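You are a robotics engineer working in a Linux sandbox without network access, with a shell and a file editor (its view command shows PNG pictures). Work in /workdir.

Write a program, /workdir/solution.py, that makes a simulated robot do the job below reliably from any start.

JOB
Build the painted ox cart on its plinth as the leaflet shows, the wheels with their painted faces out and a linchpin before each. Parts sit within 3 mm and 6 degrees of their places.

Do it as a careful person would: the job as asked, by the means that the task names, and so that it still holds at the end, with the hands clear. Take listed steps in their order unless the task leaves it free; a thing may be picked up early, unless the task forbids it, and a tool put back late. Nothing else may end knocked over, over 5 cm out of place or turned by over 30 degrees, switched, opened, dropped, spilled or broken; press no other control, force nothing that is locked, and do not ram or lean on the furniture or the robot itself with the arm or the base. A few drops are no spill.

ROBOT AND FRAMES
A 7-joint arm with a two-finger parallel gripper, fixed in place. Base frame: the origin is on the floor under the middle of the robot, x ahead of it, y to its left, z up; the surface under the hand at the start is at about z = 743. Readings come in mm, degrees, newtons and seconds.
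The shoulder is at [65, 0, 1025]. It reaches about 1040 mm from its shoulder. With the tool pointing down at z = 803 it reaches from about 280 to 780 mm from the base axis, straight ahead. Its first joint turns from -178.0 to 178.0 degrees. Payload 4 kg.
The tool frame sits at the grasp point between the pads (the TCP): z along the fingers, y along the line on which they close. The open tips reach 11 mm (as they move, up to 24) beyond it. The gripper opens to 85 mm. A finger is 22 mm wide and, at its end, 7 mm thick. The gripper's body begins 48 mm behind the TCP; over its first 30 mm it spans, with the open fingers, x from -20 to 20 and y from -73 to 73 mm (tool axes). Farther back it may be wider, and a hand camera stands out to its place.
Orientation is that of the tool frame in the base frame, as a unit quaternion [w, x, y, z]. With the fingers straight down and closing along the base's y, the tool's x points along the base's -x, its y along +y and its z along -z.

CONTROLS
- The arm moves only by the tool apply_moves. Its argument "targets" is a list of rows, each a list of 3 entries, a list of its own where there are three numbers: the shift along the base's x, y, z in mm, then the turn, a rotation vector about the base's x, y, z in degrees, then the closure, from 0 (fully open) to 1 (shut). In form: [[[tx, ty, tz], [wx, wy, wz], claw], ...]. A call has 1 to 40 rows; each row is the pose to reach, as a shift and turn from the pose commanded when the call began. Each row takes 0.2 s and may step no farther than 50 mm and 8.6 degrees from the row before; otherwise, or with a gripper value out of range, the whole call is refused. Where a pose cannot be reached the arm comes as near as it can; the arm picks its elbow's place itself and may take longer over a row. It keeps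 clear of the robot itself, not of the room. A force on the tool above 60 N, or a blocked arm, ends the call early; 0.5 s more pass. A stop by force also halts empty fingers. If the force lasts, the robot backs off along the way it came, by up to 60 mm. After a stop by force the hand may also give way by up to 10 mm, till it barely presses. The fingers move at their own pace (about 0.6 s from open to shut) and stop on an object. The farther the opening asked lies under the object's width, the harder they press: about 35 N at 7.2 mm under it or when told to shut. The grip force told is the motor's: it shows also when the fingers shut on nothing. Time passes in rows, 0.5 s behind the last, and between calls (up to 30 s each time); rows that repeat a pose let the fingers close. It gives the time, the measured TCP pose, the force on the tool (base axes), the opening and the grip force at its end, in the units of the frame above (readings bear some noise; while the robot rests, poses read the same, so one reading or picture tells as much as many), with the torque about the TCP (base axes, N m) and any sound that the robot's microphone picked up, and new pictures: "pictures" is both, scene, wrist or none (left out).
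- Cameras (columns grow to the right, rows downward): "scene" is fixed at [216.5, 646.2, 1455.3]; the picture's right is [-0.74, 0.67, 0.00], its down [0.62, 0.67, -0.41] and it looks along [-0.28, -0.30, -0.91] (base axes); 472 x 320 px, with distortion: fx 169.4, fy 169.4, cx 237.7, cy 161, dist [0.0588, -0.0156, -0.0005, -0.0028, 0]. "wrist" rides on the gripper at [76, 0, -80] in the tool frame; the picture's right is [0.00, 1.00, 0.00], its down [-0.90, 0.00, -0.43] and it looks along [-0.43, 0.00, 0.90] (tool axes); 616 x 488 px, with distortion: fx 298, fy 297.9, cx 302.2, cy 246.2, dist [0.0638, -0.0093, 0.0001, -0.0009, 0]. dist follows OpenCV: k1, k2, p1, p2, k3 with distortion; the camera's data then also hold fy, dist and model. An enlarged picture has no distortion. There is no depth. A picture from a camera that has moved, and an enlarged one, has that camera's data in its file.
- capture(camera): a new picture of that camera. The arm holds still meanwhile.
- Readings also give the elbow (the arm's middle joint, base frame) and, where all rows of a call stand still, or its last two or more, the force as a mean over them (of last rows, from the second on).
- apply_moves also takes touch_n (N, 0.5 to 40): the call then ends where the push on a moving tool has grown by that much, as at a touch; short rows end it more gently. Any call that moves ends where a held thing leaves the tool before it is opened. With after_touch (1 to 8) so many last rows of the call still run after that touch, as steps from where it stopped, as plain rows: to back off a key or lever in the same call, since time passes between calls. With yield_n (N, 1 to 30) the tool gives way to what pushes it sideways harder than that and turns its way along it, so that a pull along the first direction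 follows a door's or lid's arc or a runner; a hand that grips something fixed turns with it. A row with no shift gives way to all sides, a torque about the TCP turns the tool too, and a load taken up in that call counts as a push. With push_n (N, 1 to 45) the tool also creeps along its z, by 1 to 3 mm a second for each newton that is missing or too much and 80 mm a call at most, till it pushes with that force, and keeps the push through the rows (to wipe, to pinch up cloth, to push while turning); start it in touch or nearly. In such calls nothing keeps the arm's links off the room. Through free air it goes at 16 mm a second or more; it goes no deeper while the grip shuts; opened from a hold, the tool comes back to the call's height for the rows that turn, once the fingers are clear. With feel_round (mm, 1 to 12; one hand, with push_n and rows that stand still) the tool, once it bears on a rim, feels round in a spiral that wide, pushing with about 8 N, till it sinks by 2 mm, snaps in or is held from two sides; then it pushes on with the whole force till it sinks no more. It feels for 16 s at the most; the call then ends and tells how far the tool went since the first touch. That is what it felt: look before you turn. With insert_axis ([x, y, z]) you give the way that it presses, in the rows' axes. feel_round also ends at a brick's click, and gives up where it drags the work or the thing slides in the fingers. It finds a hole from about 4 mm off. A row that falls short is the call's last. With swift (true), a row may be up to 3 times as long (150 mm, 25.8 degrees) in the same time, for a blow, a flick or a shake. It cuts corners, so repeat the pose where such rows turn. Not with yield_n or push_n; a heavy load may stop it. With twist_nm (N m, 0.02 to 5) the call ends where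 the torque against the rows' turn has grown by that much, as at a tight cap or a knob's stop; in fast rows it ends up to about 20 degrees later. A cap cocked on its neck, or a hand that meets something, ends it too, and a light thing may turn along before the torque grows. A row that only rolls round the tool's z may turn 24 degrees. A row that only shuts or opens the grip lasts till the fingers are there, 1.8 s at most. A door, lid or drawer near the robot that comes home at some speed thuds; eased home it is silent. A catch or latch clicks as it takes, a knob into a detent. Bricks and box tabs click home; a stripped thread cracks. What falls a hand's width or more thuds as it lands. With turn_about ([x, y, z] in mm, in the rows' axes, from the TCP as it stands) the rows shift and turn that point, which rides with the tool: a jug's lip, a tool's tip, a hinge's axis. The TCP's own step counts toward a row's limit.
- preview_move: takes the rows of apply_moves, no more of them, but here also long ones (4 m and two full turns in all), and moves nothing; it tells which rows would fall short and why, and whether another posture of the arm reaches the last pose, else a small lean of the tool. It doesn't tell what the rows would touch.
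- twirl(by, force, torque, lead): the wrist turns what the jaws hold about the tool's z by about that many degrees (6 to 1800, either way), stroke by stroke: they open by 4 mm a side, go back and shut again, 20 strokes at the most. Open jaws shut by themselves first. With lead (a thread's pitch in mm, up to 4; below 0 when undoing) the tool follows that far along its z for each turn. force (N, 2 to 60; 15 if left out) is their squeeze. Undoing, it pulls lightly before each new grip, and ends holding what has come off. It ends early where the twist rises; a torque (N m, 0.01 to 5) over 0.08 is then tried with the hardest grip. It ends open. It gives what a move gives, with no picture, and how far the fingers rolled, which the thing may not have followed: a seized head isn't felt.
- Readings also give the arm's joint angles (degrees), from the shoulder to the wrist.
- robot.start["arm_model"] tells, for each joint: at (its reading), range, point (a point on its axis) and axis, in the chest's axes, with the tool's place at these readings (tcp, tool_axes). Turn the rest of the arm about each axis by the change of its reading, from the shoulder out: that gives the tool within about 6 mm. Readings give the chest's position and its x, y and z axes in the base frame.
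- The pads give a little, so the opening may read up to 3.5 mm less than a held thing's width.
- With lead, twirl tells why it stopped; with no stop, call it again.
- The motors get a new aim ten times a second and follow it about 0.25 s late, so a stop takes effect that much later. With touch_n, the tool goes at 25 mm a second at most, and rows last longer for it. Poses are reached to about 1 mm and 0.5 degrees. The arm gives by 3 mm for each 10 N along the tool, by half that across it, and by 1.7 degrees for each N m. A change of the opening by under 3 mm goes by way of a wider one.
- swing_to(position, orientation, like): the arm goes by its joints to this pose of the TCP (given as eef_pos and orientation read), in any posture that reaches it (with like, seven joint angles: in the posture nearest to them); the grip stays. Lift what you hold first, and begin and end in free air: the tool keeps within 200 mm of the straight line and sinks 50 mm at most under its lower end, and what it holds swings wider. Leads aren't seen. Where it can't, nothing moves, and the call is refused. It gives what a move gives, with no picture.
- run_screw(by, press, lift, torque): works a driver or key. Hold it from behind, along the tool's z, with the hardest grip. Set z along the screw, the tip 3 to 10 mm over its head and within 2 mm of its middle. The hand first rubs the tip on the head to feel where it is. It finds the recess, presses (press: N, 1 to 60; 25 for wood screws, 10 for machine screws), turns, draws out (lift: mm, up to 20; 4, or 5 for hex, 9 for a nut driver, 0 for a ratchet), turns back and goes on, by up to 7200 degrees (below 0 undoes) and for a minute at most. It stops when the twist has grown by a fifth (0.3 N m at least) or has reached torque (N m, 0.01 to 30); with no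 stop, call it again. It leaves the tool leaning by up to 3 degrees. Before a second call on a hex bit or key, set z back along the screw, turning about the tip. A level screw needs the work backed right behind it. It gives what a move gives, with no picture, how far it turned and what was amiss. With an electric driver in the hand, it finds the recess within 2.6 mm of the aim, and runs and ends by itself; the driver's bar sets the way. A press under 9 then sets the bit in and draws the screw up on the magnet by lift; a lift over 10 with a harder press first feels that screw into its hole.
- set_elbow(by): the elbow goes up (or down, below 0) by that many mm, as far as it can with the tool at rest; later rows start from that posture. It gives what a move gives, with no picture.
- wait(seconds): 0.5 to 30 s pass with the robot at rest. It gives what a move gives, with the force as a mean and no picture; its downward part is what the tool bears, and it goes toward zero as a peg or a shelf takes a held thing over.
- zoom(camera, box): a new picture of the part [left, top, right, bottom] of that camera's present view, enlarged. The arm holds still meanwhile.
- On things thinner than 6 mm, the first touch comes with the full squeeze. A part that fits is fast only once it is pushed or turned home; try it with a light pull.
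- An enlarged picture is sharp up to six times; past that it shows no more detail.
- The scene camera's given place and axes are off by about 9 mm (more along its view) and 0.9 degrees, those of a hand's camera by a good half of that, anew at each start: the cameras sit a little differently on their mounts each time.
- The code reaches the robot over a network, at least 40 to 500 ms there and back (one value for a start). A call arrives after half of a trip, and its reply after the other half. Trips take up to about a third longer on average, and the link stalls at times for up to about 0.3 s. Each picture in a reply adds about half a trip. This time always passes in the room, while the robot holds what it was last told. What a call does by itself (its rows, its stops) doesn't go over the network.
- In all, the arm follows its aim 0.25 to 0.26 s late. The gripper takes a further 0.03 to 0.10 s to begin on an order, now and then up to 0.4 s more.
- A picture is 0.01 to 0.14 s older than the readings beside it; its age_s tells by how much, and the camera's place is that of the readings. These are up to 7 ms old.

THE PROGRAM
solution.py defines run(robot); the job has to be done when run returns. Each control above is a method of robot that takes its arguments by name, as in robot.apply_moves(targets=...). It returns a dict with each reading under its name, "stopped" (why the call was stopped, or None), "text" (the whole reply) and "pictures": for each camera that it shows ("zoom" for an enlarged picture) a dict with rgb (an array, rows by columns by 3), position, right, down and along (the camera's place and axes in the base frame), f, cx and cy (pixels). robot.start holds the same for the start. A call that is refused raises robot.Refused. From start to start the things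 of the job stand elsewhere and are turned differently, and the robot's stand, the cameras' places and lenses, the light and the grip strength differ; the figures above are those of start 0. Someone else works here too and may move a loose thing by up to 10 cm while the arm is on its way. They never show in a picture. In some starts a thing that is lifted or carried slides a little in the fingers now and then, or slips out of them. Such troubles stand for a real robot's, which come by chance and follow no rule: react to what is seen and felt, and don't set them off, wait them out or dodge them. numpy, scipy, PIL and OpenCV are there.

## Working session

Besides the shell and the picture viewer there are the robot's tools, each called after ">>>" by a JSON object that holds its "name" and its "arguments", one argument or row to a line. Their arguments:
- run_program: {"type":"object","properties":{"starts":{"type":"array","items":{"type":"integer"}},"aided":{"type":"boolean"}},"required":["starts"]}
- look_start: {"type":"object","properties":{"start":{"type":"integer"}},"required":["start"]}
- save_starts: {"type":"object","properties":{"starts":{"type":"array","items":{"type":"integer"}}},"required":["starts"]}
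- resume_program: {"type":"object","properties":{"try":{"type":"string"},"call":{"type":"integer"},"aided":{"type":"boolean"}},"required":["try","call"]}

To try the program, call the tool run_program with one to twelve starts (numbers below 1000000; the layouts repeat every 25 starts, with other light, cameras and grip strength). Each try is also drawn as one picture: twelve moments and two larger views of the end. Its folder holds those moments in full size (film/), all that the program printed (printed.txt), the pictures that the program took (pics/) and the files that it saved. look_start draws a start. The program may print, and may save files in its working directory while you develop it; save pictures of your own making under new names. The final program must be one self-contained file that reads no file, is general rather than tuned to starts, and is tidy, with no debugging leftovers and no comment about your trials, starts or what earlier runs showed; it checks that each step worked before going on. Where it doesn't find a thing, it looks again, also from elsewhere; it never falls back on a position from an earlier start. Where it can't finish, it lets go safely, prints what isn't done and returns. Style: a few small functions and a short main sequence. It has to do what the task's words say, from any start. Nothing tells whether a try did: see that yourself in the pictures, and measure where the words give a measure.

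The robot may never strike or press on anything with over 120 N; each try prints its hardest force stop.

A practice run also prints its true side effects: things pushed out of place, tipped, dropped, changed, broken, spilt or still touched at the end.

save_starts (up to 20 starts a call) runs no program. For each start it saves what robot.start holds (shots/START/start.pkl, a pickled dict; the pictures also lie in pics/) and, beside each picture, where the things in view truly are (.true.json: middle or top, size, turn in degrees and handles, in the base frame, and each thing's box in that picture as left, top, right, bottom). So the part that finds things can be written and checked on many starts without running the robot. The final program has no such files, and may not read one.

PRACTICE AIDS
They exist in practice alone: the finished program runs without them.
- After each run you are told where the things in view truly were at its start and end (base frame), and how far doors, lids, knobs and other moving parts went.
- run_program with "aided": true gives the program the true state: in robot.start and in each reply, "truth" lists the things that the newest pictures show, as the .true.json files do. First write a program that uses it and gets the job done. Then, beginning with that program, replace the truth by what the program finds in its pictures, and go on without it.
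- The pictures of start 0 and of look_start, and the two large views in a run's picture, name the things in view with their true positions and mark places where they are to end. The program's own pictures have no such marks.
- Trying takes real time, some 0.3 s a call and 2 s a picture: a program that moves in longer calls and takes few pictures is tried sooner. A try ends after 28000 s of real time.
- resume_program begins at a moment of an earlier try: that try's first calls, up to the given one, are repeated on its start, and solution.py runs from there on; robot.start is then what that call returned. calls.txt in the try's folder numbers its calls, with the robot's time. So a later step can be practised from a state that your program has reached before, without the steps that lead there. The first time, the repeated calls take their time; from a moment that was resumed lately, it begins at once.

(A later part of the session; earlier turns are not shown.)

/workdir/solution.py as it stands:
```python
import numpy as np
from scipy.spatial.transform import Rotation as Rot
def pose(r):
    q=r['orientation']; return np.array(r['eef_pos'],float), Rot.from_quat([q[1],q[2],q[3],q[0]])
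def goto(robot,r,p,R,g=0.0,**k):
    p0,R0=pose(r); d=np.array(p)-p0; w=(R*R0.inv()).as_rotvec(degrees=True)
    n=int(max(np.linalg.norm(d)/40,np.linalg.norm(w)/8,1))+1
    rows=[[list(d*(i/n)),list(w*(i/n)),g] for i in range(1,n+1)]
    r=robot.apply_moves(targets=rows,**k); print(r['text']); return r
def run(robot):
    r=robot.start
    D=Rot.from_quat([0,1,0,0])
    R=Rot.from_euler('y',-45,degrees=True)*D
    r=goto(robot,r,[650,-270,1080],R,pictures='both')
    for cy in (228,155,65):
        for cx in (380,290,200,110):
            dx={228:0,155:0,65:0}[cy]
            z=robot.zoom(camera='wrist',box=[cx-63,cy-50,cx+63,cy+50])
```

View /workdir/tmp/l1.png

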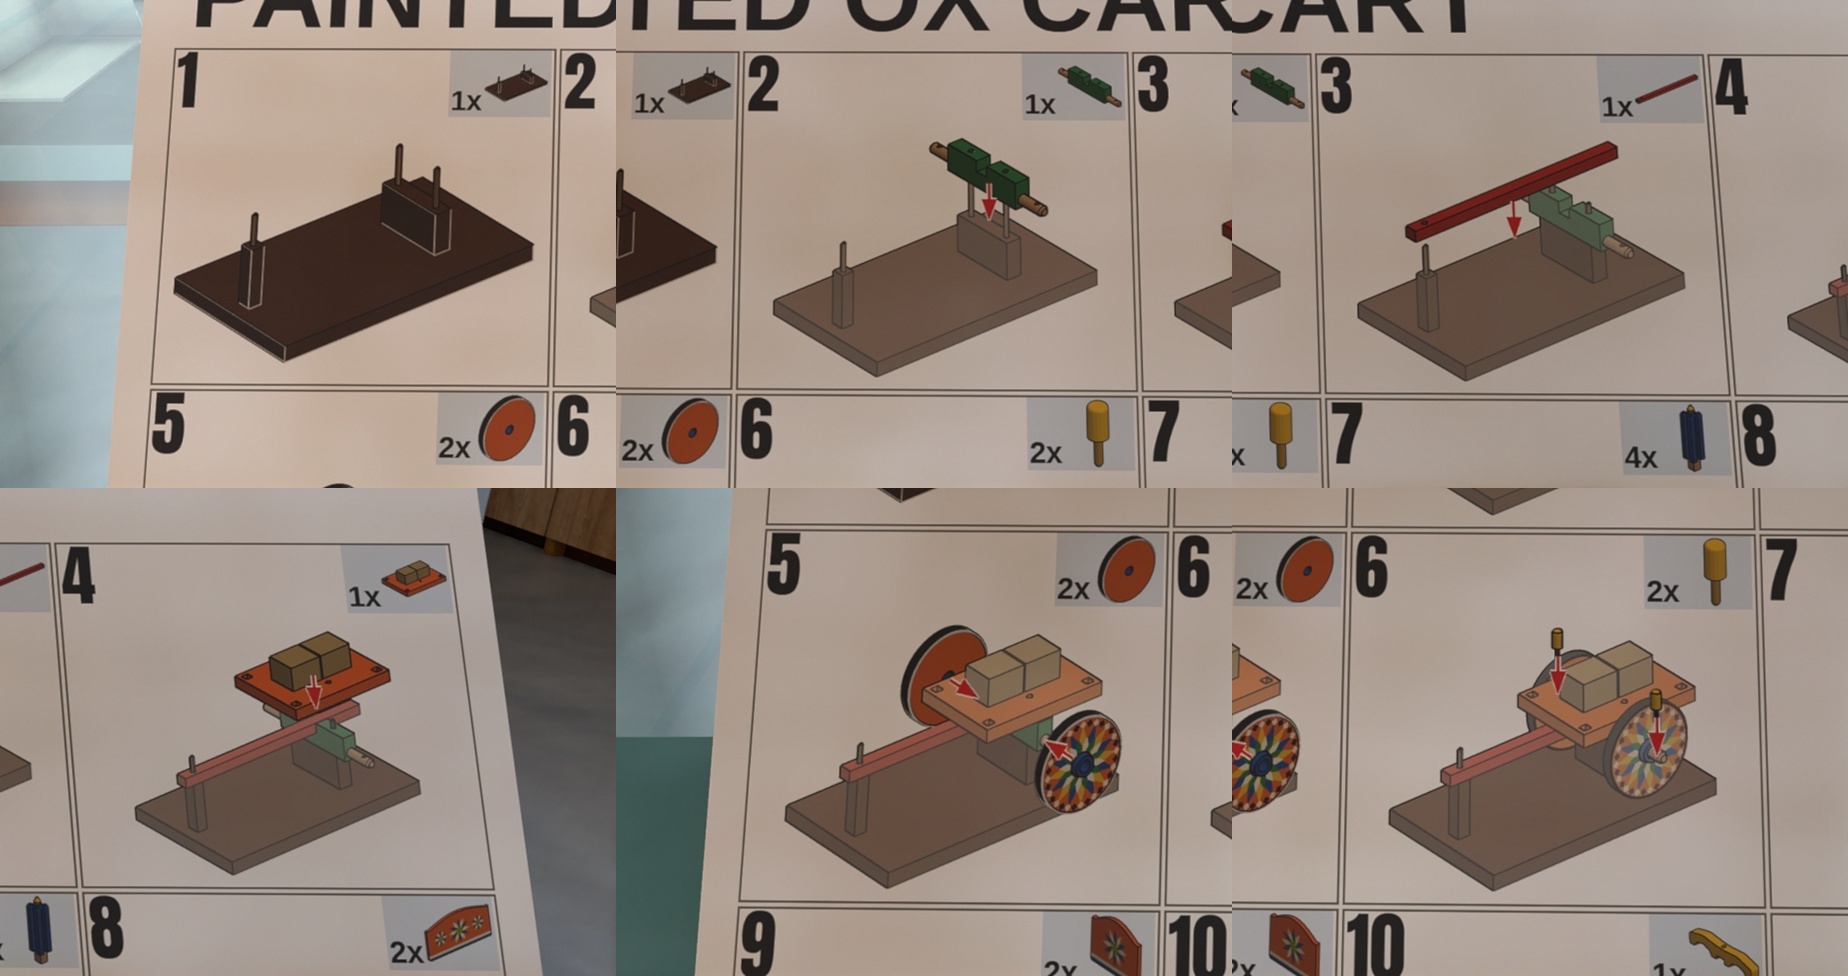

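View /workdir/tmp/l2.png

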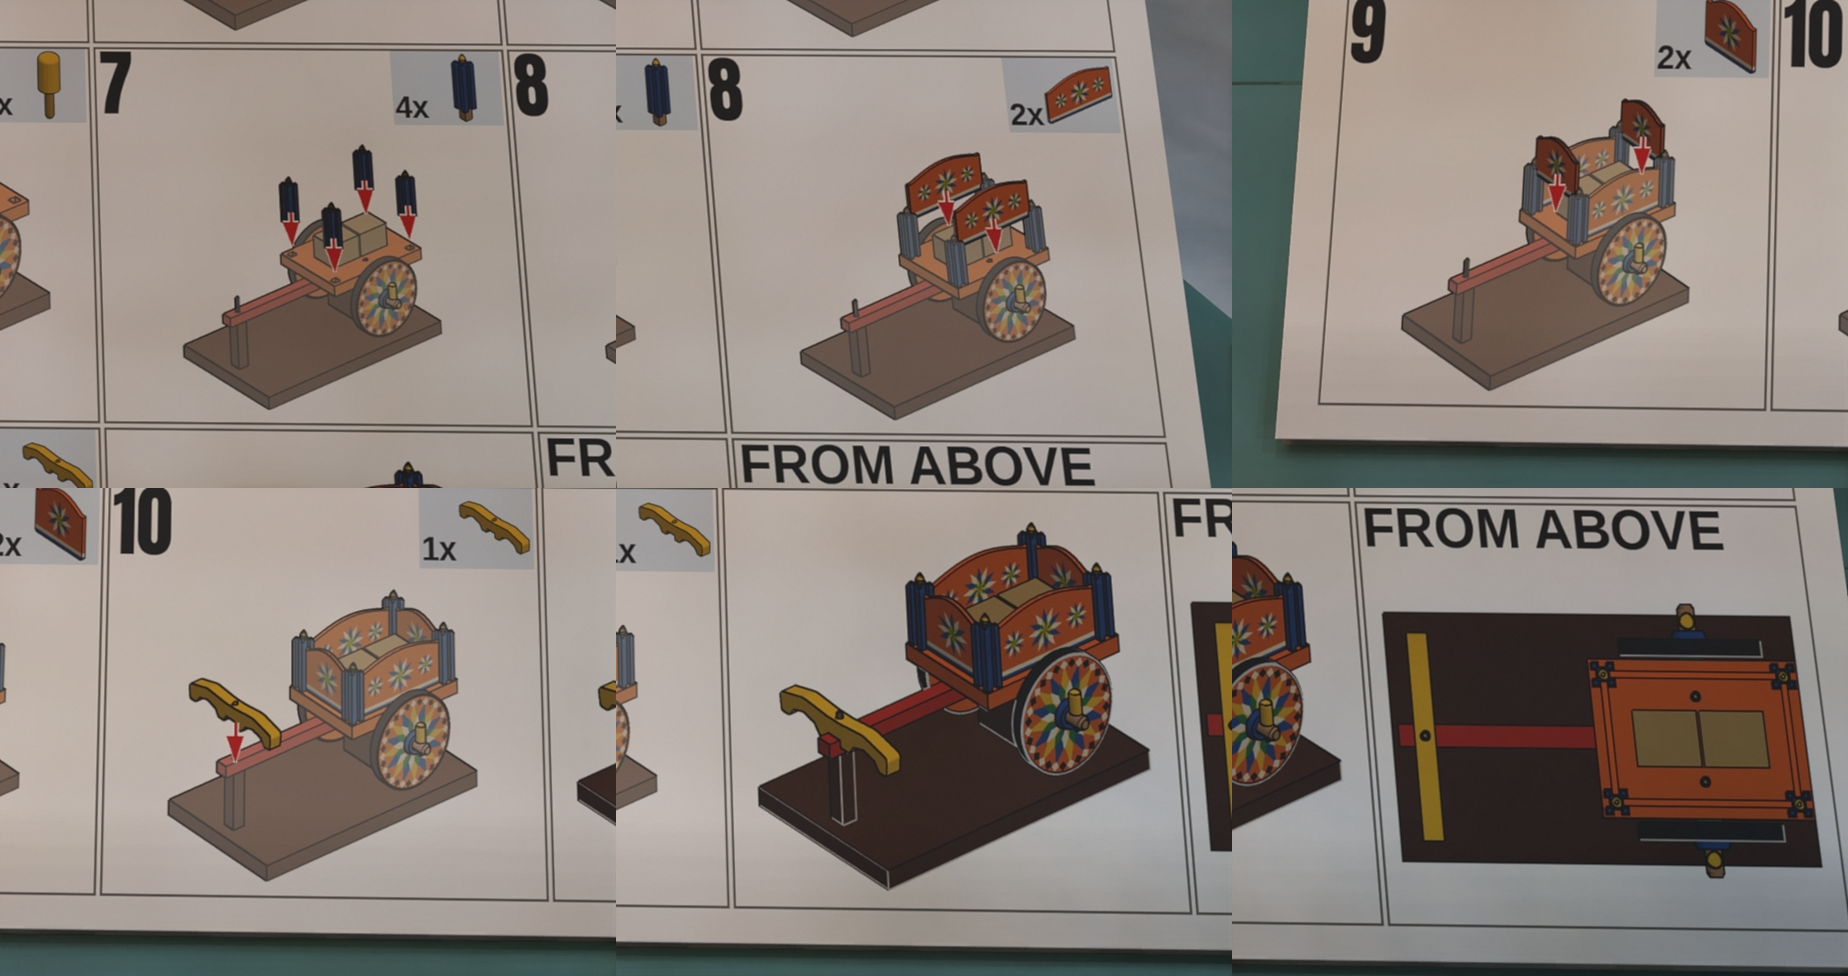

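```bash
cd /workdir; cat > tab2.py <<'E'
import json,sys,numpy as np
def things(i):
    T={}
    for c in('scene','wrist'):
        for t in json.load(open(f'shots/{i}/pics/000_{c}.true.json'))['things']:
            T[(t['name'],tuple(t['centre']))]=t
    return list(T.values())
if __name__=='__main__':
  for i in list(range(32))+[50,51,75]:
    T=things(i); s=f'{i:2d} n={len(T)} '
    for nm in ('plinth','axle','pole','bed','wheel','linchpin','stake','long'):
        L=[t for t in T if nm in t['name']]
        o=[]
        for t in L:
            x,y,z=t['centre']; r=np.hypot(x-60,y); az=np.degrees(np.arctan2(y,x-60))
            o.append((r,(t['yaw']-az+180)%360-180,az,t['foot_top_z'][0]))
        o.sort()
        if nm in('stake','long'): o=o[-1:]
        s+=nm[:3]+':'+'/'.join('%d,%d'%a[:2] for a in o)+' '
        if nm=='plinth': s+='az%d z%d '%o[0][2:]
    print(s)
  print({t['name'] for i in range(25) for t in things(i)})
E
python3 tab2.py
```

```text
 0 n=16 pli:460,-99 az55 z743 axl:638,-164 pol:460,-81 bed:545,55 whe:380,134/505,51 lin:423,153/556,-9 sta:581,-126 lon:758,-115 
 1 n=16 pli:468,-82 az37 z743 axl:640,20 pol:587,-73 bed:738,21 whe:412,90/515,163 lin:308,75/556,6 sta:493,-119 lon:737,-82 
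 2 n=16 pli:399,-79 az-8 z743 axl:567,-54 pol:514,-67 bed:685,-132 whe:299,56/464,153 lin:386,-89/607,-2 sta:467,-115 lon:647,-117 
 3 n=16 pli:593,-84 az42 z743 axl:710,-135 pol:588,-75 bed:714,147 whe:525,85/538,119 lin:560,-102/636,144 sta:621,-122 lon:785,-117 
 4 n=16 pli:516,-94 az49 z743 axl:629,29 pol:555,-71 bed:616,135 whe:450,111/460,56 lin:407,132/614,-87 sta:627,-127 lon:785,-88 
 5 n=16 pli:588,101 az34 z743 axl:685,14 pol:556,-66 bed:727,-107 whe:394,73/518,104 lin:429,-88/637,-173 sta:610,-121 lon:765,-119 
 6 n=16 pli:388,-79 az-11 z743 axl:500,-133 pol:505,-72 bed:689,-38 whe:300,74/446,131 lin:360,-58/656,35 sta:440,-125 lon:562,-102 
 7 n=16 pli:453,-73 az30 z743 axl:591,117 pol:525,-61 bed:757,-131 whe:357,87/496,145 lin:329,-10/474,-49 sta:465,-120 lon:668,-118 
 8 n=16 pli:593,-80 az37 z743 axl:686,2 pol:598,-69 bed:729,118 whe:466,63/548,141 lin:619,-165/746,-146 sta:555,-116 lon:741,-97 
 9 n=16 pli:520,-79 az33 z743 axl:684,38 pol:613,-62 bed:631,-49 whe:386,68/498,135 lin:269,132/479,142 sta:443,-116 lon:677,-136 
10 n=16 pli:538,-92 az40 z743 axl:648,21 pol:565,-65 bed:686,-72 whe:416,76/488,128 lin:532,117/597,51 sta:499,-125 lon:718,-110 
11 n=16 pli:506,89 az42 z743 axl:674,-161 pol:522,-72 bed:576,-78 whe:378,52/486,114 lin:459,120/554,25 sta:511,-142 lon:674,-141 
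12 n=16 pli:479,-89 az48 z743 axl:576,-152 pol:510,-78 bed:635,53 whe:407,112/497,66 lin:596,-91/616,77 sta:572,-139 lon:691,-121 
13 n=16 pli:582,-95 az42 z743 axl:629,19 pol:519,-73 bed:656,-131 whe:481,99/545,79 lin:379,-126/446,77 sta:620,-123 lon:775,-126 
14 n=16 pli:453,92 az41 z743 axl:622,37 pol:475,-54 bed:712,131 whe:422,70/477,154 lin:682,-61/732,-41 sta:501,-137 lon:648,-119 
15 n=16 pli:454,-74 az-9 z743 axl:779,105 pol:422,-62 bed:640,3 whe:300,74/487,146 lin:312,-178/672,152 sta:430,-125 lon:594,-120 
16 n=16 pli:498,-76 az-13 z743 axl:655,23 pol:481,-57 bed:780,-54 whe:357,78/504,126 lin:446,42/453,-89 sta:476,-146 lon:723,-99 
17 n=16 pli:576,-76 az33 z743 axl:695,-55 pol:605,-64 bed:834,172 whe:446,93/542,142 lin:360,21/536,13 sta:547,-125 lon:706,-100 
18 n=16 pli:514,-94 az43 z743 axl:605,25 pol:519,-71 bed:663,-64 whe:434,114/444,49 lin:358,-112/578,179 sta:534,-126 lon:723,-105 
19 n=16 pli:442,94 az40 z743 axl:637,27 pol:567,-56 bed:726,-33 whe:363,72/480,131 lin:349,142/573,173 sta:514,-109 lon:684,-100 
20 n=16 pli:426,-94 az3 z743 axl:549,27 pol:457,-65 bed:687,59 whe:327,60/341,126 lin:515,-131/553,17 sta:491,-136 lon:622,-112 
21 n=16 pli:508,-85 az44 z743 axl:654,-1 pol:580,-73 bed:740,147 whe:481,148/493,83 lin:588,-93/661,81 sta:568,-131 lon:722,-119 
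22 n=16 pli:406,93 az1 z743 axl:557,29 pol:459,-71 bed:630,-155 whe:361,59/412,123 lin:438,-144/575,64 sta:523,-143 lon:728,-132 
23 n=16 pli:414,-69 az-17 z743 axl:603,27 pol:530,-61 bed:709,-81 whe:285,99/497,138 lin:438,138/617,147 sta:387,-123 lon:550,-97 
24 n=16 pli:573,98 az38 z743 axl:704,-148 pol:581,-60 bed:678,163 whe:516,59/556,137 lin:375,-57/389,71 sta:602,-137 lon:766,-128 
25 n=16 pli:460,-99 az55 z743 axl:638,-164 pol:460,-81 bed:545,55 whe:380,134/505,51 lin:423,153/556,-9 sta:581,-126 lon:758,-115 
26 n=16 pli:468,-82 az37 z743 axl:640,20 pol:587,-73 bed:738,21 whe:412,90/515,163 lin:308,75/556,6 sta:493,-119 lon:737,-82 
27 n=16 pli:399,-79 az-8 z743 axl:567,-54 pol:514,-67 bed:685,-132 whe:299,56/464,153 lin:386,-89/607,-2 sta:467,-115 lon:647,-117 
28 n=16 pli:593,-84 az42 z743 axl:710,-135 pol:588,-75 bed:714,147 whe:525,85/538,119 lin:560,-102/636,144 sta:621,-122 lon:785,-117 
29 n=16 pli:516,-94 az49 z743 axl:630,29 pol:555,-71 bed:616,135 whe:450,111/460,56 lin:408,132/614,-87 sta:627,-127 lon:785,-88 
30 n=16 pli:588,101 az34 z743 axl:685,14 pol:556,-66 bed:727,-107 whe:394,73/518,104 lin:429,-88/637,-173 sta:610,-121 lon:765,-119 
31 n=16 pli:388,-80 az-10 z743 axl:500,-133 pol:505,-72 bed:689,-38 whe:300,74/447,131 lin:360,-58/656,35 sta:440,-125 lon:562,-102 
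50 n=16 pli:460,-99 az55 z743 axl:638,-164 pol:460,-81 bed:545,55 whe:380,134/505,51 lin:423,153/556,-9 sta:581,-126 lon:758,-115 
51 n=16 pli:468,-82 az37 z743 axl:640,20 pol:587,-73 bed:738,21 whe:412,90/515,163 lin:308,75/556,6 sta:493,-119 lon:737,-82 
75 n=16 pli:460,-99 az55 z743 axl:638,-164 pol:460,-81 bed:545,55 whe:380,134/505,51 lin:556,-9 sta:581,-126 lon:758,-115 
{'cart plinth', 'long cart board', 'cart bed', 'grooved stake', 'linchpin', 'cart pole', 'short cart board', 'cart axle', 'cart wheel'}
```

```bash
cd /workdir; cat > explib.py <<'E'
import numpy as np, pickle
from scipy.spatial.transform import Rotation as Rot
CAM_P=np.array([77.,0,-82.]); 
def pose(r):
    q=r['orientation']; return np.array(r['eef_pos'],float), Rot.from_quat([q[1],q[2],q[3],q[0]])
def Rtool(yaw,pitch=0,roll=0):
    # tool x toward yaw; pitch>0 : fingers lean toward +x of tool
    return Rot.from_euler('z',yaw,degrees=True)*Rot.from_euler('x',180,degrees=True)*Rot.from_euler('y',pitch,degrees=True)*Rot.from_euler('x',roll,degrees=True)
def wrap(a): return (a+180)%360-180
def split(p,R):
    az=np.degrees(np.arctan2(p[1],p[0]-60))
    z=R.apply([0,0,1.]); ax=np.cross([0,0,-1.],z); s=np.linalg.norm(ax)
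    lean=ax/max(s,1e-9)*np.arctan2(s,-z[2])
    x=(Rot.from_rotvec(-lean)*R).apply([1.,0,0])
    return az,wrap(np.degrees(np.arctan2(x[1],x[0]))-az),lean
class Arm:
    def __init__(s,robot):
        s.robot=robot; s.r=robot.start; s.g=0.; s.log=[]
        s.rel=None
    def goto(s,p,R,g=None,**k):
        if g is not None: s.g=g
        p=np.array(p,float)
        p0,R0=pose(s.r)
        a0,r0,l0=split(p0,R0); a1,r1,l1=split(p,R)
        j7=s.r['joint angles'][6]
        if abs(r0)>100 and r0*j7<0: r0-=360*np.sign(r0)
        n=int(max(np.linalg.norm(p-p0)/35,(abs(a1+r1-a0-r0)+np.degrees(np.linalg.norm(l1-l0)))/7.5,1))+1
        P=[(p0+(p-p0)*t,Rot.from_rotvec(l0+(l1-l0)*t)*Rtool(a0+r0+(a1+r1-a0-r0)*t)) for t in np.arange(1,n+1)/n]
        while P:
            C,P=P[:20],P[20:]
            rows=[[list(q-p0),list((Q*R0.inv()).as_rotvec(degrees=True)),s.g] for q,Q in C]
            s.r=s.robot.apply_moves(targets=rows,**({} if P else k))
            p0,R0=pose(s.r)
        print(np.round(p,1),'err',np.round(p0-p,1),round(np.degrees((R0*R.inv()).magnitude()),2),s.r['joint angles'],s.r['stopped'],s.r['time'])
        return s.r
    def aim(s,pt,d,yaw,pitch=25.5,roll=0):
        R=Rtool(yaw,pitch,roll); along=R.apply([-.431,0,.902])
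        s.goto(np.array(pt)-along*d-R.apply(CAM_P),R)
        s.r=s.robot.wait(seconds=0.5)
    def snap(s,tag,zoom=None,c=(302,236)):
        if zoom:
            w,h=308/zoom,244/zoom
            pic=s.robot.zoom(camera='wrist',box=[int(c[0]-w),int(c[1]-h),int(c[0]+w),int(c[1]+h)])['pictures']['zoom']
        else: pic=s.robot.capture(camera='wrist')['pictures']['wrist']
        s.log.append(dict(tag=tag,pic=pic,r={k:v for k,v in s.r.items() if k!='pictures'}))
        return pic
    def save(s): pickle.dump(s.log,open('log.pkl','wb'))
E
cat > e1.py <<'E'
def run(robot):
    a=Arm(robot)
    T={}
    for t in robot.start['truth']: T.setdefault(t['name'],[]).append(t)
    print(type(robot.start['truth']))
    pl=np.array([455,-60,780.])
    a.goto([450,200,1080],Rtool(90))
    for yaw,pitch,d in((90,25,380),(45,10,380),(0,25,380),(0,-5,350),(-45,40,400),(-90,10,380),(-140,25,380),(-90,50,380),(90,50,380)):
        a.aim(pl,d,yaw,pitch); a.snap('plinth')
    for nm,pt,z in (('plinth_rear',[533,-57,820],2),('plinth_front',[320,-65,820],2),('axle',[490,-371,760],1.3),('bed',[601,-421,768],1.3),('wheel',[339,110,804],1.6),('pin',[442,60,749],4),('stakes',[378,297,796],1.6),('boards',[577,284,778],1.2),('yoke',[610,85,750],1.5),('pole',[400,-217,750],2)):
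        az=np.degrees(np.arctan2(pt[1],pt[0]-60))
        for yaw,pitch in ((az,25),(az+90,-10),(az-90,-10),(az,-10) if np.hypot(pt[0]-60,pt[1])<500 else (az,60)):
            a.aim(pt,290,yaw,pitch); a.snap(nm,z)
    a.save()
E
cat explib.py e1.py > solution.py; time true
```

```text
real	0m0.000s
user	0m0.000s
sys	0m0.000s
```

>>> {"name": "run_program", "arguments": {
  "starts": [2],
  "aided": true
}}

```text
start 2: the program crashed; ended at 110 s after 68 calls; force stops 0; side effects: none; picture: runs/006_start2/film.png
truly, at the start (base frame, mm): cart plinth middle [455.0, -60.0, 805.0], turned -88.0 degrees; cart axle middle [490.0, -371.0, 760.0], turned -95.0 degrees; cart pole middle [522.0, -226.0, 750.0], turned -94.0 degrees; cart bed middle [601.0, -421.0, 768.0], turned -170.0 degrees; cart wheel middle [339.0, 110.0, 804.0], turned 78.0 degrees; cart wheel middle [380.0, -336.0, 804.0], turned 107.0 degrees; linchpin middle [442.0, 60.0, 749.0], turned -81.0 degrees; linchpin middle [667.0, 20.0, 749.0], turned -1.0 degrees; grooved stake middle [348.0, 312.0, 796.0], turned -71.0 degrees; grooved stake middle [393.0, 328.0, 796.0], turned -71.0 degrees; grooved stake middle [363.0, 266.0, 796.0], turned -71.0 degrees; grooved stake middle [409.0, 282.0, 796.0], turned -71.0 degrees; long cart board middle [599.0, 283.0, 778.0], turned -92.0 degrees; short cart board middle [511.0, 285.0, 778.0], turned -92.0 degrees; long cart board middle [643.0, 282.0, 778.0], turned -92.0 degrees; short cart board middle [555.0, 284.0, 778.0], turned -92.0 degrees
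truly, at the end (base frame, mm): cart plinth middle [455.0, -60.0, 805.0], turned -88.0 degrees; cart axle middle [490.0, -371.0, 760.0], turned -95.0 degrees; cart pole middle [522.0, -226.0, 750.0], turned -94.0 degrees; cart bed middle [601.0, -421.0, 768.0], turned -170.0 degrees; cart wheel middle [339.0, 110.0, 804.0], turned 78.0 degrees; cart wheel middle [380.0, -336.0, 804.0], turned 107.0 degrees; grooved stake middle [348.0, 312.0, 796.0], turned -71.0 degrees; grooved stake middle [393.0, 328.0, 796.0], turned -71.0 degrees; grooved stake middle [363.0, 266.0, 796.0], turned -71.0 degrees; grooved stake middle [409.0, 282.0, 796.0], turned -71.0 degrees; long cart board middle [599.0, 283.0, 778.0], turned -92.0 degrees; short cart board middle [511.0, 285.0, 778.0], turned -92.0 degrees; long cart board middle [643.0, 282.0, 778.0], turned -92.0 degrees; short cart board middle [555.0, 284.0, 778.0], turned -92.0 degrees; ox yoke middle [616.0, 69.0, 755.0], turned -177.0 degrees; wheel rest middle [379.0, -333.0, 755.0], turned -73.0 degrees
0.33 [51.5, -5.8, 9.6, 124.7, 45.7, 66.6, -108.2] None 19.3
[ 455.  -100.2 1051.9] err [-1.7  1.4 -0.4] 0.21 [22.8, 13.9, 37.9, 92.9, 1.2, 73.8, -76.1] None 23.1
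[ 479.2  -39.7 1053. ] err [ 1.5 -1.1  0.8] 0.32 [29.6, 34.8, 46.9, 70.7, -4.5, 99.0, -125.3] None 26.8
[ 455.    84.  1014.1] err [-0.9  0.9 -0.9] 0.27 [62.1, 38.0, 38.7, 87.1, 21.4, 85.9, -121.2] None 30.9
[ 455.  -204.  1014.1] err [-0.3  0.2  0.5] 0.1 [-47.8, 44.8, 1.1, 65.7, -33.0, 108.3, 139.5] None 40.7
[ 500.8  -53.1 1003. ] err [ 0.3 -0.4 -0.4] 0.31 [14.8, 5.7, 24.0, 115.5, -4.9, 34.3, 5.0] None 47.2
[542.4  20.9 988.5] err [ 0.7  0.  -1.8] 0.1 [11.6, 28.2, 4.9, 81.2, 7.7, 73.4, 73.6] None 52.0
[ 523.6 -134.9  988.5] err [ 0.6 -0.  -0.1] 0.44 [3.2, 32.2, 43.2, 81.9, -30.7, 80.8, -53.7] None 59.6
[610.9 -66.4 988.5] err [-1.6 -0.4 -1.1] 0.26 [2.2, 44.9, 23.0, 52.5, -14.7, 94.9, 9.1] None 64.1
[ 288.6  -57.1 1003. ] err [1.  0.8 0.7] 0.32 [13.6, -27.9, 13.2, 138.6, 17.7, 45.6, -24.5] None 68.0
[339.   11.1 988.5] err [ 0.4  0.5 -0.7] 0.37 [34.0, 3.1, 23.2, 116.1, 8.7, 65.8, 61.4] None 72.9
[ 301.  -141.1  988.5] err [-0.4 -0.4 -0.1] 0.35 [2.2, 3.0, 45.8, 116.8, -12.1, 66.7, -54.9] None 80.5
[396.1 -84.  988.5] err [ 0.1 -0.4 -0.2] 0.19 [10.2, 17.0, 31.9, 100.5, -7.9, 74.9, 10.0] None 85.0
[ 465.5 -349.8  943. ] err [ 0.8  1.4 -1. ] 0.05 [-17.0, 23.5, 32.4, 107.0, -28.4, 30.3, 25.5] None 89.3
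[ 541.2 -311.6  928.5] err [-1.4 -0.5  2.4] 0.34 [-19.8, 42.8, 16.3, 66.3, -1.0, 73.6, 81.8] None 94.2
[ 438.8 -430.4  928.5] err [ 0.4 -0.1 -2.6] 0.05 [-31.6, 48.7, 48.5, 67.4, -43.2, 84.1, -52.9] None 102.5
Traceback (most recent call last):
  File "solution.py", line 60, in run
    a.aim(pt,290,yaw,pitch); a.snap(nm,z)
    ~~~~~^^^^^^^^^^^^^^^^^^
  File "solution.py", line 38, in aim
    s.goto(np.array(pt)-along*d-R.apply(CAM_P),R)
    ~~~~~~^^^^^^^^^^^^^^^^^^^^^^^^^^^^^^^^^^^^^^^
  File "solution.py", line 32, in goto
    s.r=s.robot.apply_moves(targets=rows,**({} if P else k))
        ~~~~~~~~~~~~~~~~~~~^^^^^^^^^^^^^^^^^^^^^^^^^^^^^^^^^
Refused: row 1 steps farther than a row can; nothing moved
```

```bash
cd /workdir; cat runs/006_start2/printed.txt | head -20; tail -5 runs/006_start2/calls.txt
```

```text
<class 'list'>
[ 450.  200. 1080.] err [ 0.5 -0.5  0.2] 0.18 [32.5, 17.3, 8.1, 79.5, -2.6, 83.3, 65.4] None 3.0
[ 455.   -91.6 1053. ] err [-2.2  0.1 -0.9] 0.34 [-14.6, 21.1, 21.9, 85.8, -27.8, 90.4, 130.2] None 5.3
[ 483.4  -31.6 1051.9] err [ 1.1 -0.4  0.4] 0.12 [12.3, 12.6, 28.6, 93.1, -15.5, 71.5, 65.0] None 8.8
[ 423.4  -60.  1053. ] err [ 0.3 -0.  -0.1] 0.24 [15.1, -9.2, 25.3, 118.5, -0.9, 45.1, 11.1] None 12.2
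[ 548.9  -60.  1006.4] err [ 1.3 -0.   0.3] 0.16 [9.5, 32.2, 28.7, 73.0, -13.5, 83.4, 18.2] None 14.9
[ 380.    15.  1054.9] err [-1.2 -1.1 -0.2] 0.33 [51.5, -5.8, 9.6, 124.7, 45.7, 66.6, -108.2] None 19.3
[ 455.  -100.2 1051.9] err [-1.7  1.4 -0.4] 0.21 [22.8, 13.9, 37.9, 92.9, 1.2, 73.8, -76.1] None 23.1
[ 479.2  -39.7 1053. ] err [ 1.5 -1.1  0.8] 0.32 [29.6, 34.8, 46.9, 70.7, -4.5, 99.0, -125.3] None 26.8
[ 455.    84.  1014.1] err [-0.9  0.9 -0.9] 0.27 [62.1, 38.0, 38.7, 87.1, 21.4, 85.9, -121.2] None 30.9
[ 455.  -204.  1014.1] err [-0.3  0.2  0.5] 0.1 [-47.8, 44.8, 1.1, 65.7, -33.0, 108.3, 139.5] None 40.7
[ 500.8  -53.1 1003. ] err [ 0.3 -0.4 -0.4] 0.31 [14.8, 5.7, 24.0, 115.5, -4.9, 34.3, 5.0] None 47.2
[542.4  20.9 988.5] err [ 0.7  0.  -1.8] 0.1 [11.6, 28.2, 4.9, 81.2, 7.7, 73.4, 73.6] None 52.0
[ 523.6 -134.9  988.5] err [ 0.6 -0.  -0.1] 0.44 [3.2, 32.2, 43.2, 81.9, -30.7, 80.8, -53.7] None 59.6
[610.9 -66.4 988.5] err [-1.6 -0.4 -1.1] 0.26 [2.2, 44.9, 23.0, 52.5, -14.7, 94.9, 9.1] None 64.1
[ 288.6  -57.1 1003. ] err [1.  0.8 0.7] 0.32 [13.6, -27.9, 13.2, 138.6, 17.7, 45.6, -24.5] None 68.0
[339.   11.1 988.5] err [ 0.4  0.5 -0.7] 0.37 [34.0, 3.1, 23.2, 116.1, 8.7, 65.8, 61.4] None 72.9
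[ 301.  -141.1  988.5] err [-0.4 -0.4 -0.1] 0.35 [2.2, 3.0, 45.8, 116.8, -12.1, 66.7, -54.9] None 80.5
[396.1 -84.  988.5] err [ 0.1 -0.4 -0.2] 0.19 [10.2, 17.0, 31.9, 100.5, -7.9, 74.9, 10.0] None 85.0
[ 465.5 -349.8  943. ] err [ 0.8  1.4 -1. ] 0.05 [-17.0, 23.5, 32.4, 107.0, -28.4, 30.3, 25.5] None 89.3
63 100.6 s apply_moves
64 102.5 s apply_moves
65 103.6 s wait
66 103.6 s zoom
67 109.7 s apply_moves
```

View /workdir/runs/006_start2/film.png

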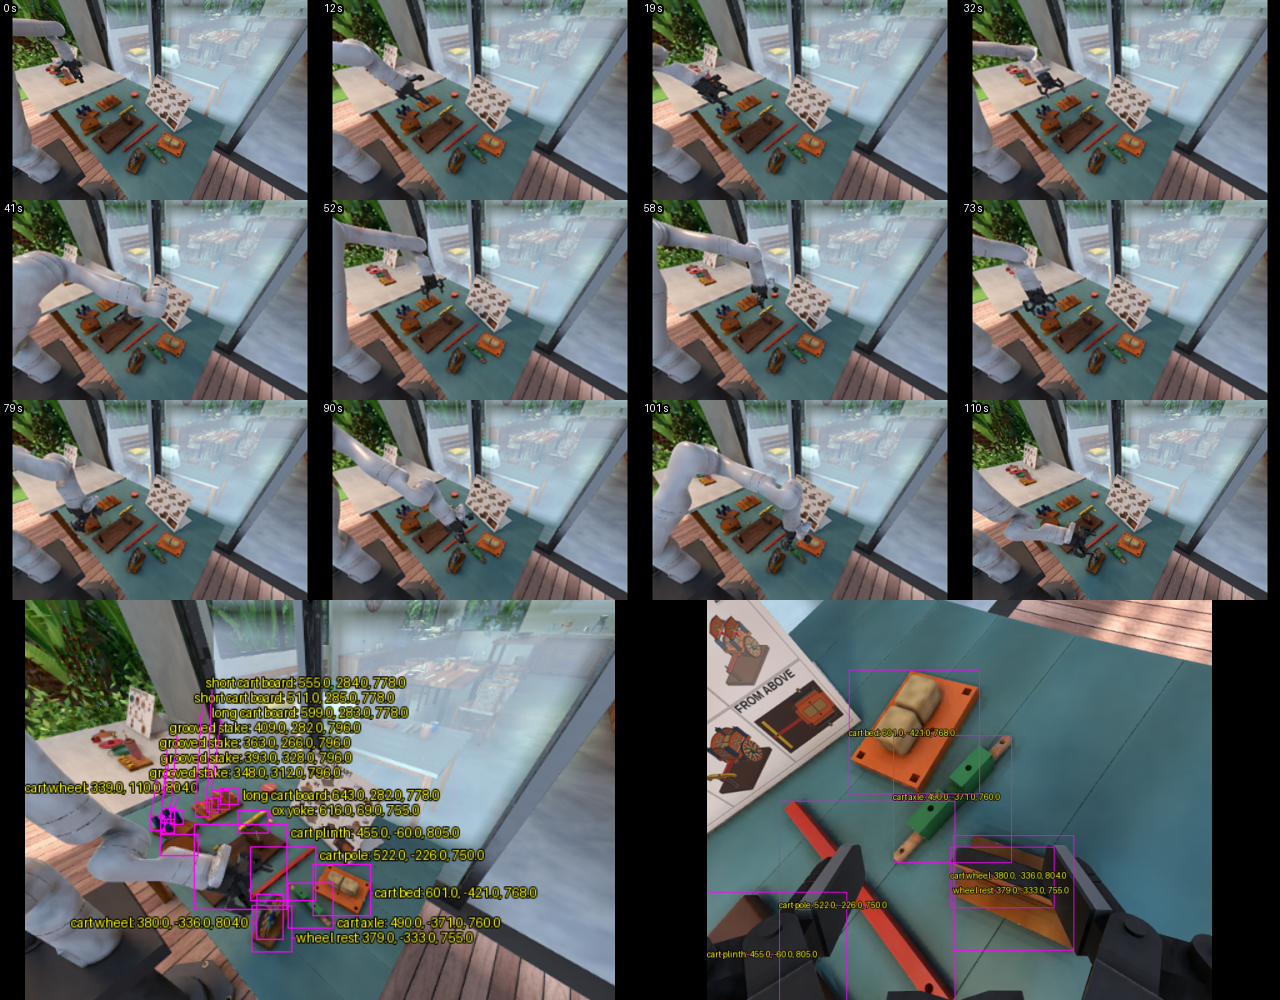

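```bash
cd /workdir; cat >> explib.py <<'E'
from scipy.optimize import least_squares
class Kin:
    def __init__(s,st):
        m=st['arm_model']; s.q0=np.array(m['at']); s.pt=np.array(m['point'])+st['chest position']; s.ax=np.array(m['axis'])
        s.ax/=np.linalg.norm(s.ax,axis=1)[:,None]
        s.tcp=np.array(m['tcp'])+st['chest position']; s.R=np.array(m['tool_axes']).T; s.rng=np.array(m['range'])
    def fk(s,q):
        Rs=Rot.from_rotvec(s.ax*np.radians(q-s.q0)[:,None]).as_matrix()
        p,R=s.tcp,s.R
        for i in range(6,-1,-1):
            p=s.pt[i]+Rs[i]@(p-s.pt[i]); R=Rs[i]@R
        return p,R
    def ik(s,p,R):
        R=R.as_matrix(); az,rel,_=split(p,Rot.from_matrix(R))
        def f(q):
            P,Q=s.fk(q); return np.r_[P-p,300*Rot.from_matrix(Q@R.T).as_rotvec(),0.02*q[2]]
        o=least_squares(f,np.array([az,25,0,85,0,70,np.clip(rel,-170,170)]),bounds=(s.rng[:,0],s.rng[:,1]))
        return o.x,np.linalg.norm(o.fun[:6])
def swing(s,p,R):
    q,e=s.kin.ik(p,R)
    if e>1: print('no ik',p,e); return False
    x=R.as_quat()
    try: s.r=s.robot.swing_to(position=list(p),orientation=[x[3],x[0],x[1],x[2]],like=list(q))
    except s.robot.Refused as ex: print('refused',ex); return False
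    p0,R0=pose(s.r)
    print(np.round(p,1),'err',np.round(p0-p,1),round(np.degrees((R0*R.inv()).magnitude()),2),np.round(q),s.r['joint angles'],s.r['stopped'],s.r['time'])
    return True
def aim(s,pt,d,yaw,pitch=25.5,roll=0):
    R=Rtool(yaw,pitch,roll); along=R.apply([-.431,0,.902])
    ok=swing(s,np.array(pt)-along*d-R.apply(CAM_P),R)
    if ok: s.r=s.robot.wait(seconds=0.5)
    return ok
E
cat > e1.py <<'E'
def run(robot):
    a=Arm(robot); a.kin=Kin(robot.start)
    for nm,pt,z in (('bed',[601,-421,768],1.3),('wheel',[339,110,804],1.6),('pin',[442,60,749],4),('stakes',[378,297,796],1.6),('boards',[577,284,778],1.2),('yoke',[616,69,755],1.5),('pole',[400,-217,750],2)):
        az=np.degrees(np.arctan2(pt[1],pt[0]-60))
        for yaw,pitch in ((az,25),(az+90,-10),(az-90,-10),(az,-10) if np.hypot(pt[0]-60,pt[1])<500 else (az,55)):
            if aim(a,pt,300,yaw,pitch): a.snap(nm,z); a.save()
E
cat explib.py e1.py > solution.py
```

```text
(no output)
```

>>> {"name": "run_program", "arguments": {
  "starts": [2],
  "aided": true
}}

```text
start 2: the program ran to its end; ended at 169 s after 78 calls; force stops 0; side effects: none; picture: runs/007_start2/film.png
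truly, at the start (base frame, mm): cart plinth middle [455.0, -60.0, 805.0], turned -88.0 degrees; cart axle middle [490.0, -371.0, 760.0], turned -95.0 degrees; cart pole middle [522.0, -226.0, 750.0], turned -94.0 degrees; cart bed middle [601.0, -421.0, 768.0], turned -170.0 degrees; cart wheel middle [339.0, 110.0, 804.0], turned 78.0 degrees; cart wheel middle [380.0, -336.0, 804.0], turned 107.0 degrees; linchpin middle [442.0, 60.0, 749.0], turned -81.0 degrees; linchpin middle [667.0, 20.0, 749.0], turned -1.0 degrees; grooved stake middle [348.0, 312.0, 796.0], turned -71.0 degrees; grooved stake middle [393.0, 328.0, 796.0], turned -71.0 degrees; grooved stake middle [363.0, 266.0, 796.0], turned -71.0 degrees; grooved stake middle [409.0, 282.0, 796.0], turned -71.0 degrees; long cart board middle [599.0, 283.0, 778.0], turned -92.0 degrees; short cart board middle [511.0, 285.0, 778.0], turned -92.0 degrees; long cart board middle [643.0, 282.0, 778.0], turned -92.0 degrees; short cart board middle [555.0, 284.0, 778.0], turned -92.0 degrees
truly, at the end (base frame, mm): cart plinth middle [455.0, -60.0, 805.0], turned -88.0 degrees; cart axle middle [490.0, -371.0, 760.0], turned -95.0 degrees; cart pole middle [522.0, -226.0, 750.0], turned -94.0 degrees; cart bed middle [601.0, -421.0, 768.0], turned -170.0 degrees; cart wheel middle [339.0, 110.0, 804.0], turned 78.0 degrees; cart wheel middle [380.0, -336.0, 804.0], turned 107.0 degrees; linchpin middle [442.0, 60.0, 749.0], turned -81.0 degrees; grooved stake middle [348.0, 312.0, 796.0], turned -71.0 degrees; grooved stake middle [393.0, 328.0, 796.0], turned -71.0 degrees; grooved stake middle [363.0, 266.0, 796.0], turned -71.0 degrees; grooved stake middle [409.0, 282.0, 796.0], turned -71.0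 degrees; long cart board middle [599.0, 283.0, 778.0], turned -92.0 degrees; short cart board middle [511.0, 285.0, 778.0], turned -92.0 degrees; long cart board middle [643.0, 282.0, 778.0], turned -92.0 degrees; short cart board middle [555.0, 284.0, 778.0], turned -92.0 degrees; ox yoke middle [616.0, 69.0, 755.0], turned -177.0 degrees
  -0. 135.  -0.  20.   1.] [11.4, 0.3, 3.2, 135.0, -1.6, 19.8, 2.4] None 61.0
[428.9 143.2 925.7] err [-0.1  0.4  0. ] 0.06 [ 28.  22.   0. 104.  11.  58.  64.] [26.4, 22.0, -2.8, 104.0, 12.3, 58.2, 63.1] None 66.0
[455.1 -23.2 925.7] err [ 0.   0.1 -0.3] 0.31 [-11.  22.  -0. 104. -11.  58. -64.] [-10.6, 21.6, 0.4, 104.6, -11.4, 57.4, -63.7] None 74.3
[525.2  73.1 925.7] err [-0.1  0.   0.3] 0.4 [ 9. 35.  0. 81.  0. 74.  0.] [8.2, 35.3, -1.2, 80.8, 0.9, 74.1, -0.9] None 79.4
[354.4 274.9 989. ] err [-0.5  0.1 -0.1] 0.09 [ 43.   2.  -0. 122.  -0.  31.   0.] [37.5, 1.7, -5.6, 122.4, 0.6, 30.9, -0.6] None 83.5
[320.5 358.6 972.7] err [-0.2 -0.2 -0.2] 0.03 [60. 24.  0. 91. 10. 69. 69.] [58.3, 24.1, -3.3, 90.8, 11.7, 68.8, 67.1] None 88.8
[435.5 235.4 972.7] err [ 0.2 -0.2 -0.4] 0.36 [ 25.  24.  -0.  91. -10.  69. -68.] [26.2, 23.9, 1.6, 91.0, -11.1, 68.5, -67.6] None 97.5
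[439.6 354.5 972.7] err [ 0.   0.2 -0.6] 0.24 [43. 39.  0. 64.  0. 87.  0.] [42.7, 39.4, -0.7, 64.1, 0.6, 86.4, -0.4] None 102.8
[548.7 268.4 971. ] err [ 0.1 -0.4  0.3] 0.2 [29. 22. -0. 99. -0. 34.  0.] [28.6, 22.0, 0.1, 99.3, -0.1, 33.6, 0.3] None 107.4
[536.4 357.8 954.7] err [ 0.1  0.3 -0.4] 0.07 [42. 45.  0. 56. 10. 81. 75.] [41.0, 45.2, -1.9, 56.2, 11.2, 81.2, 74.5] None 113.1
[617.6 210.2 954.7] err [-0.2  0.  -0.1] 0.36 [ 15.  45.  -0.  56. -10.  81. -75.] [16.0, 45.0, 1.0, 56.5, -10.3, 81.0, -74.5] None 122.5
no ik [467.88517472 224.06071493 929.01816781] 6.247611267873147
[583.9  65.  948. ] err [-0.7  0.2 -0.1] 0.19 [  7.  20.  -0. 107.  -0.  28.   0.] [6.2, 20.4, -1.0, 107.1, 1.0, 27.4, -1.0] None 128.2
[605.6 152.6 931.7] err [-0.2 -0.1  0. ] 0.23 [21. 42.  0. 67. 10. 74. 73.] [20.5, 41.5, -0.6, 67.6, 10.6, 73.4, 72.9] None 133.8
[626.4 -14.6 931.7] err [-0.4 -0.5 -0.3] 0.39 [ -7.  42.  -0.  67. -10.  74. -73.] [-5.8, 41.4, 2.3, 67.9, -11.7, 73.3, -71.6] None 143.0
no ik [492.45370455  53.66781585 906.01816781] 33.20015088486332
[ 372.8 -199.6  943. ] err [0.  0.6 0.7] 0.14 [-33.   2.   0. 132.  -0.  20.   1.] [-34.0, 2.3, -1.4, 132.3, 0.1, 20.4, 0.2] None 148.6
[ 445.3 -146.   926.7] err [-0.2  0.3 -0.2] 0.38 [-14.  24.   0. 101.  11.  59.  65.] [-15.1, 23.4, -1.8, 101.5, 11.9, 58.7, 64.3] None 153.7
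[ 354.7 -288.   926.7] err [ 0.  -0.3  0.3] 0.2 [-52.  24.  -0. 101. -11.  59. -65.] [-52.1, 23.5, -0.6, 101.2, -10.8, 58.9, -64.9] None 162.2
[ 471.  -262.3  926.7] err [-0.1  0.5 -0.6] 0.19 [-33.  37.   0.  77.   0.  76.   0.] [-33.0, 37.3, -0.7, 76.9, 0.3, 75.9, -0.1] None 167.4
```

```bash
cd /workdir; cat > mont.py <<'E'
import sys,numpy as np
from PIL import Image, ImageDraw
def mont(files,out,cols=3,scale=1):
    ims=[]
    for f in files:
        im=Image.open(f).convert('RGB') if isinstance(f,str) else Image.fromarray(f)
        if scale!=1: im=im.resize((int(im.width*scale),int(im.height*scale)),Image.LANCZOS)
        if isinstance(f,str): ImageDraw.Draw(im).text((2,2),f.split('/')[-1],fill=(255,255,0))
        ims.append(np.array(im))
    H=max(i.shape[0] for i in ims);W=max(i.shape[1] for i in ims)
    ims=[np.pad(i,((0,H-i.shape[0]),(0,W-i.shape[1]),(0,0))) for i in ims]
    while len(ims)%cols: ims.append(np.zeros_like(ims[0]))
    Image.fromarray(np.vstack([np.hstack(ims[i:i+cols]) for i in range(0,len(ims),cols)])).save(out)
if __name__=='__main__':
    mont(sys.argv[4:],sys.argv[1],int(sys.argv[2]),float(sys.argv[3]))
E
ls runs/006_start2/pics/*zoom.png runs/007_start2/pics/*zoom.png | wc -l
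python3 mont.py tmp/a.png 3 1 $(ls runs/006_start2/pics/*zoom.png | tail -9)
python3 mont.py tmp/b.png 3 1 $(ls runs/007_start2/pics/*zoom.png | head -9)
python3 mont.py tmp/c.png 3 1 $(ls runs/007_start2/pics/*zoom.png | tail -n +10| head -9)
python3 mont.py tmp/d.png 3 1 $(ls runs/007_start2/pics/*zoom.png | tail -n +19| head -9)
```

```text
37
```

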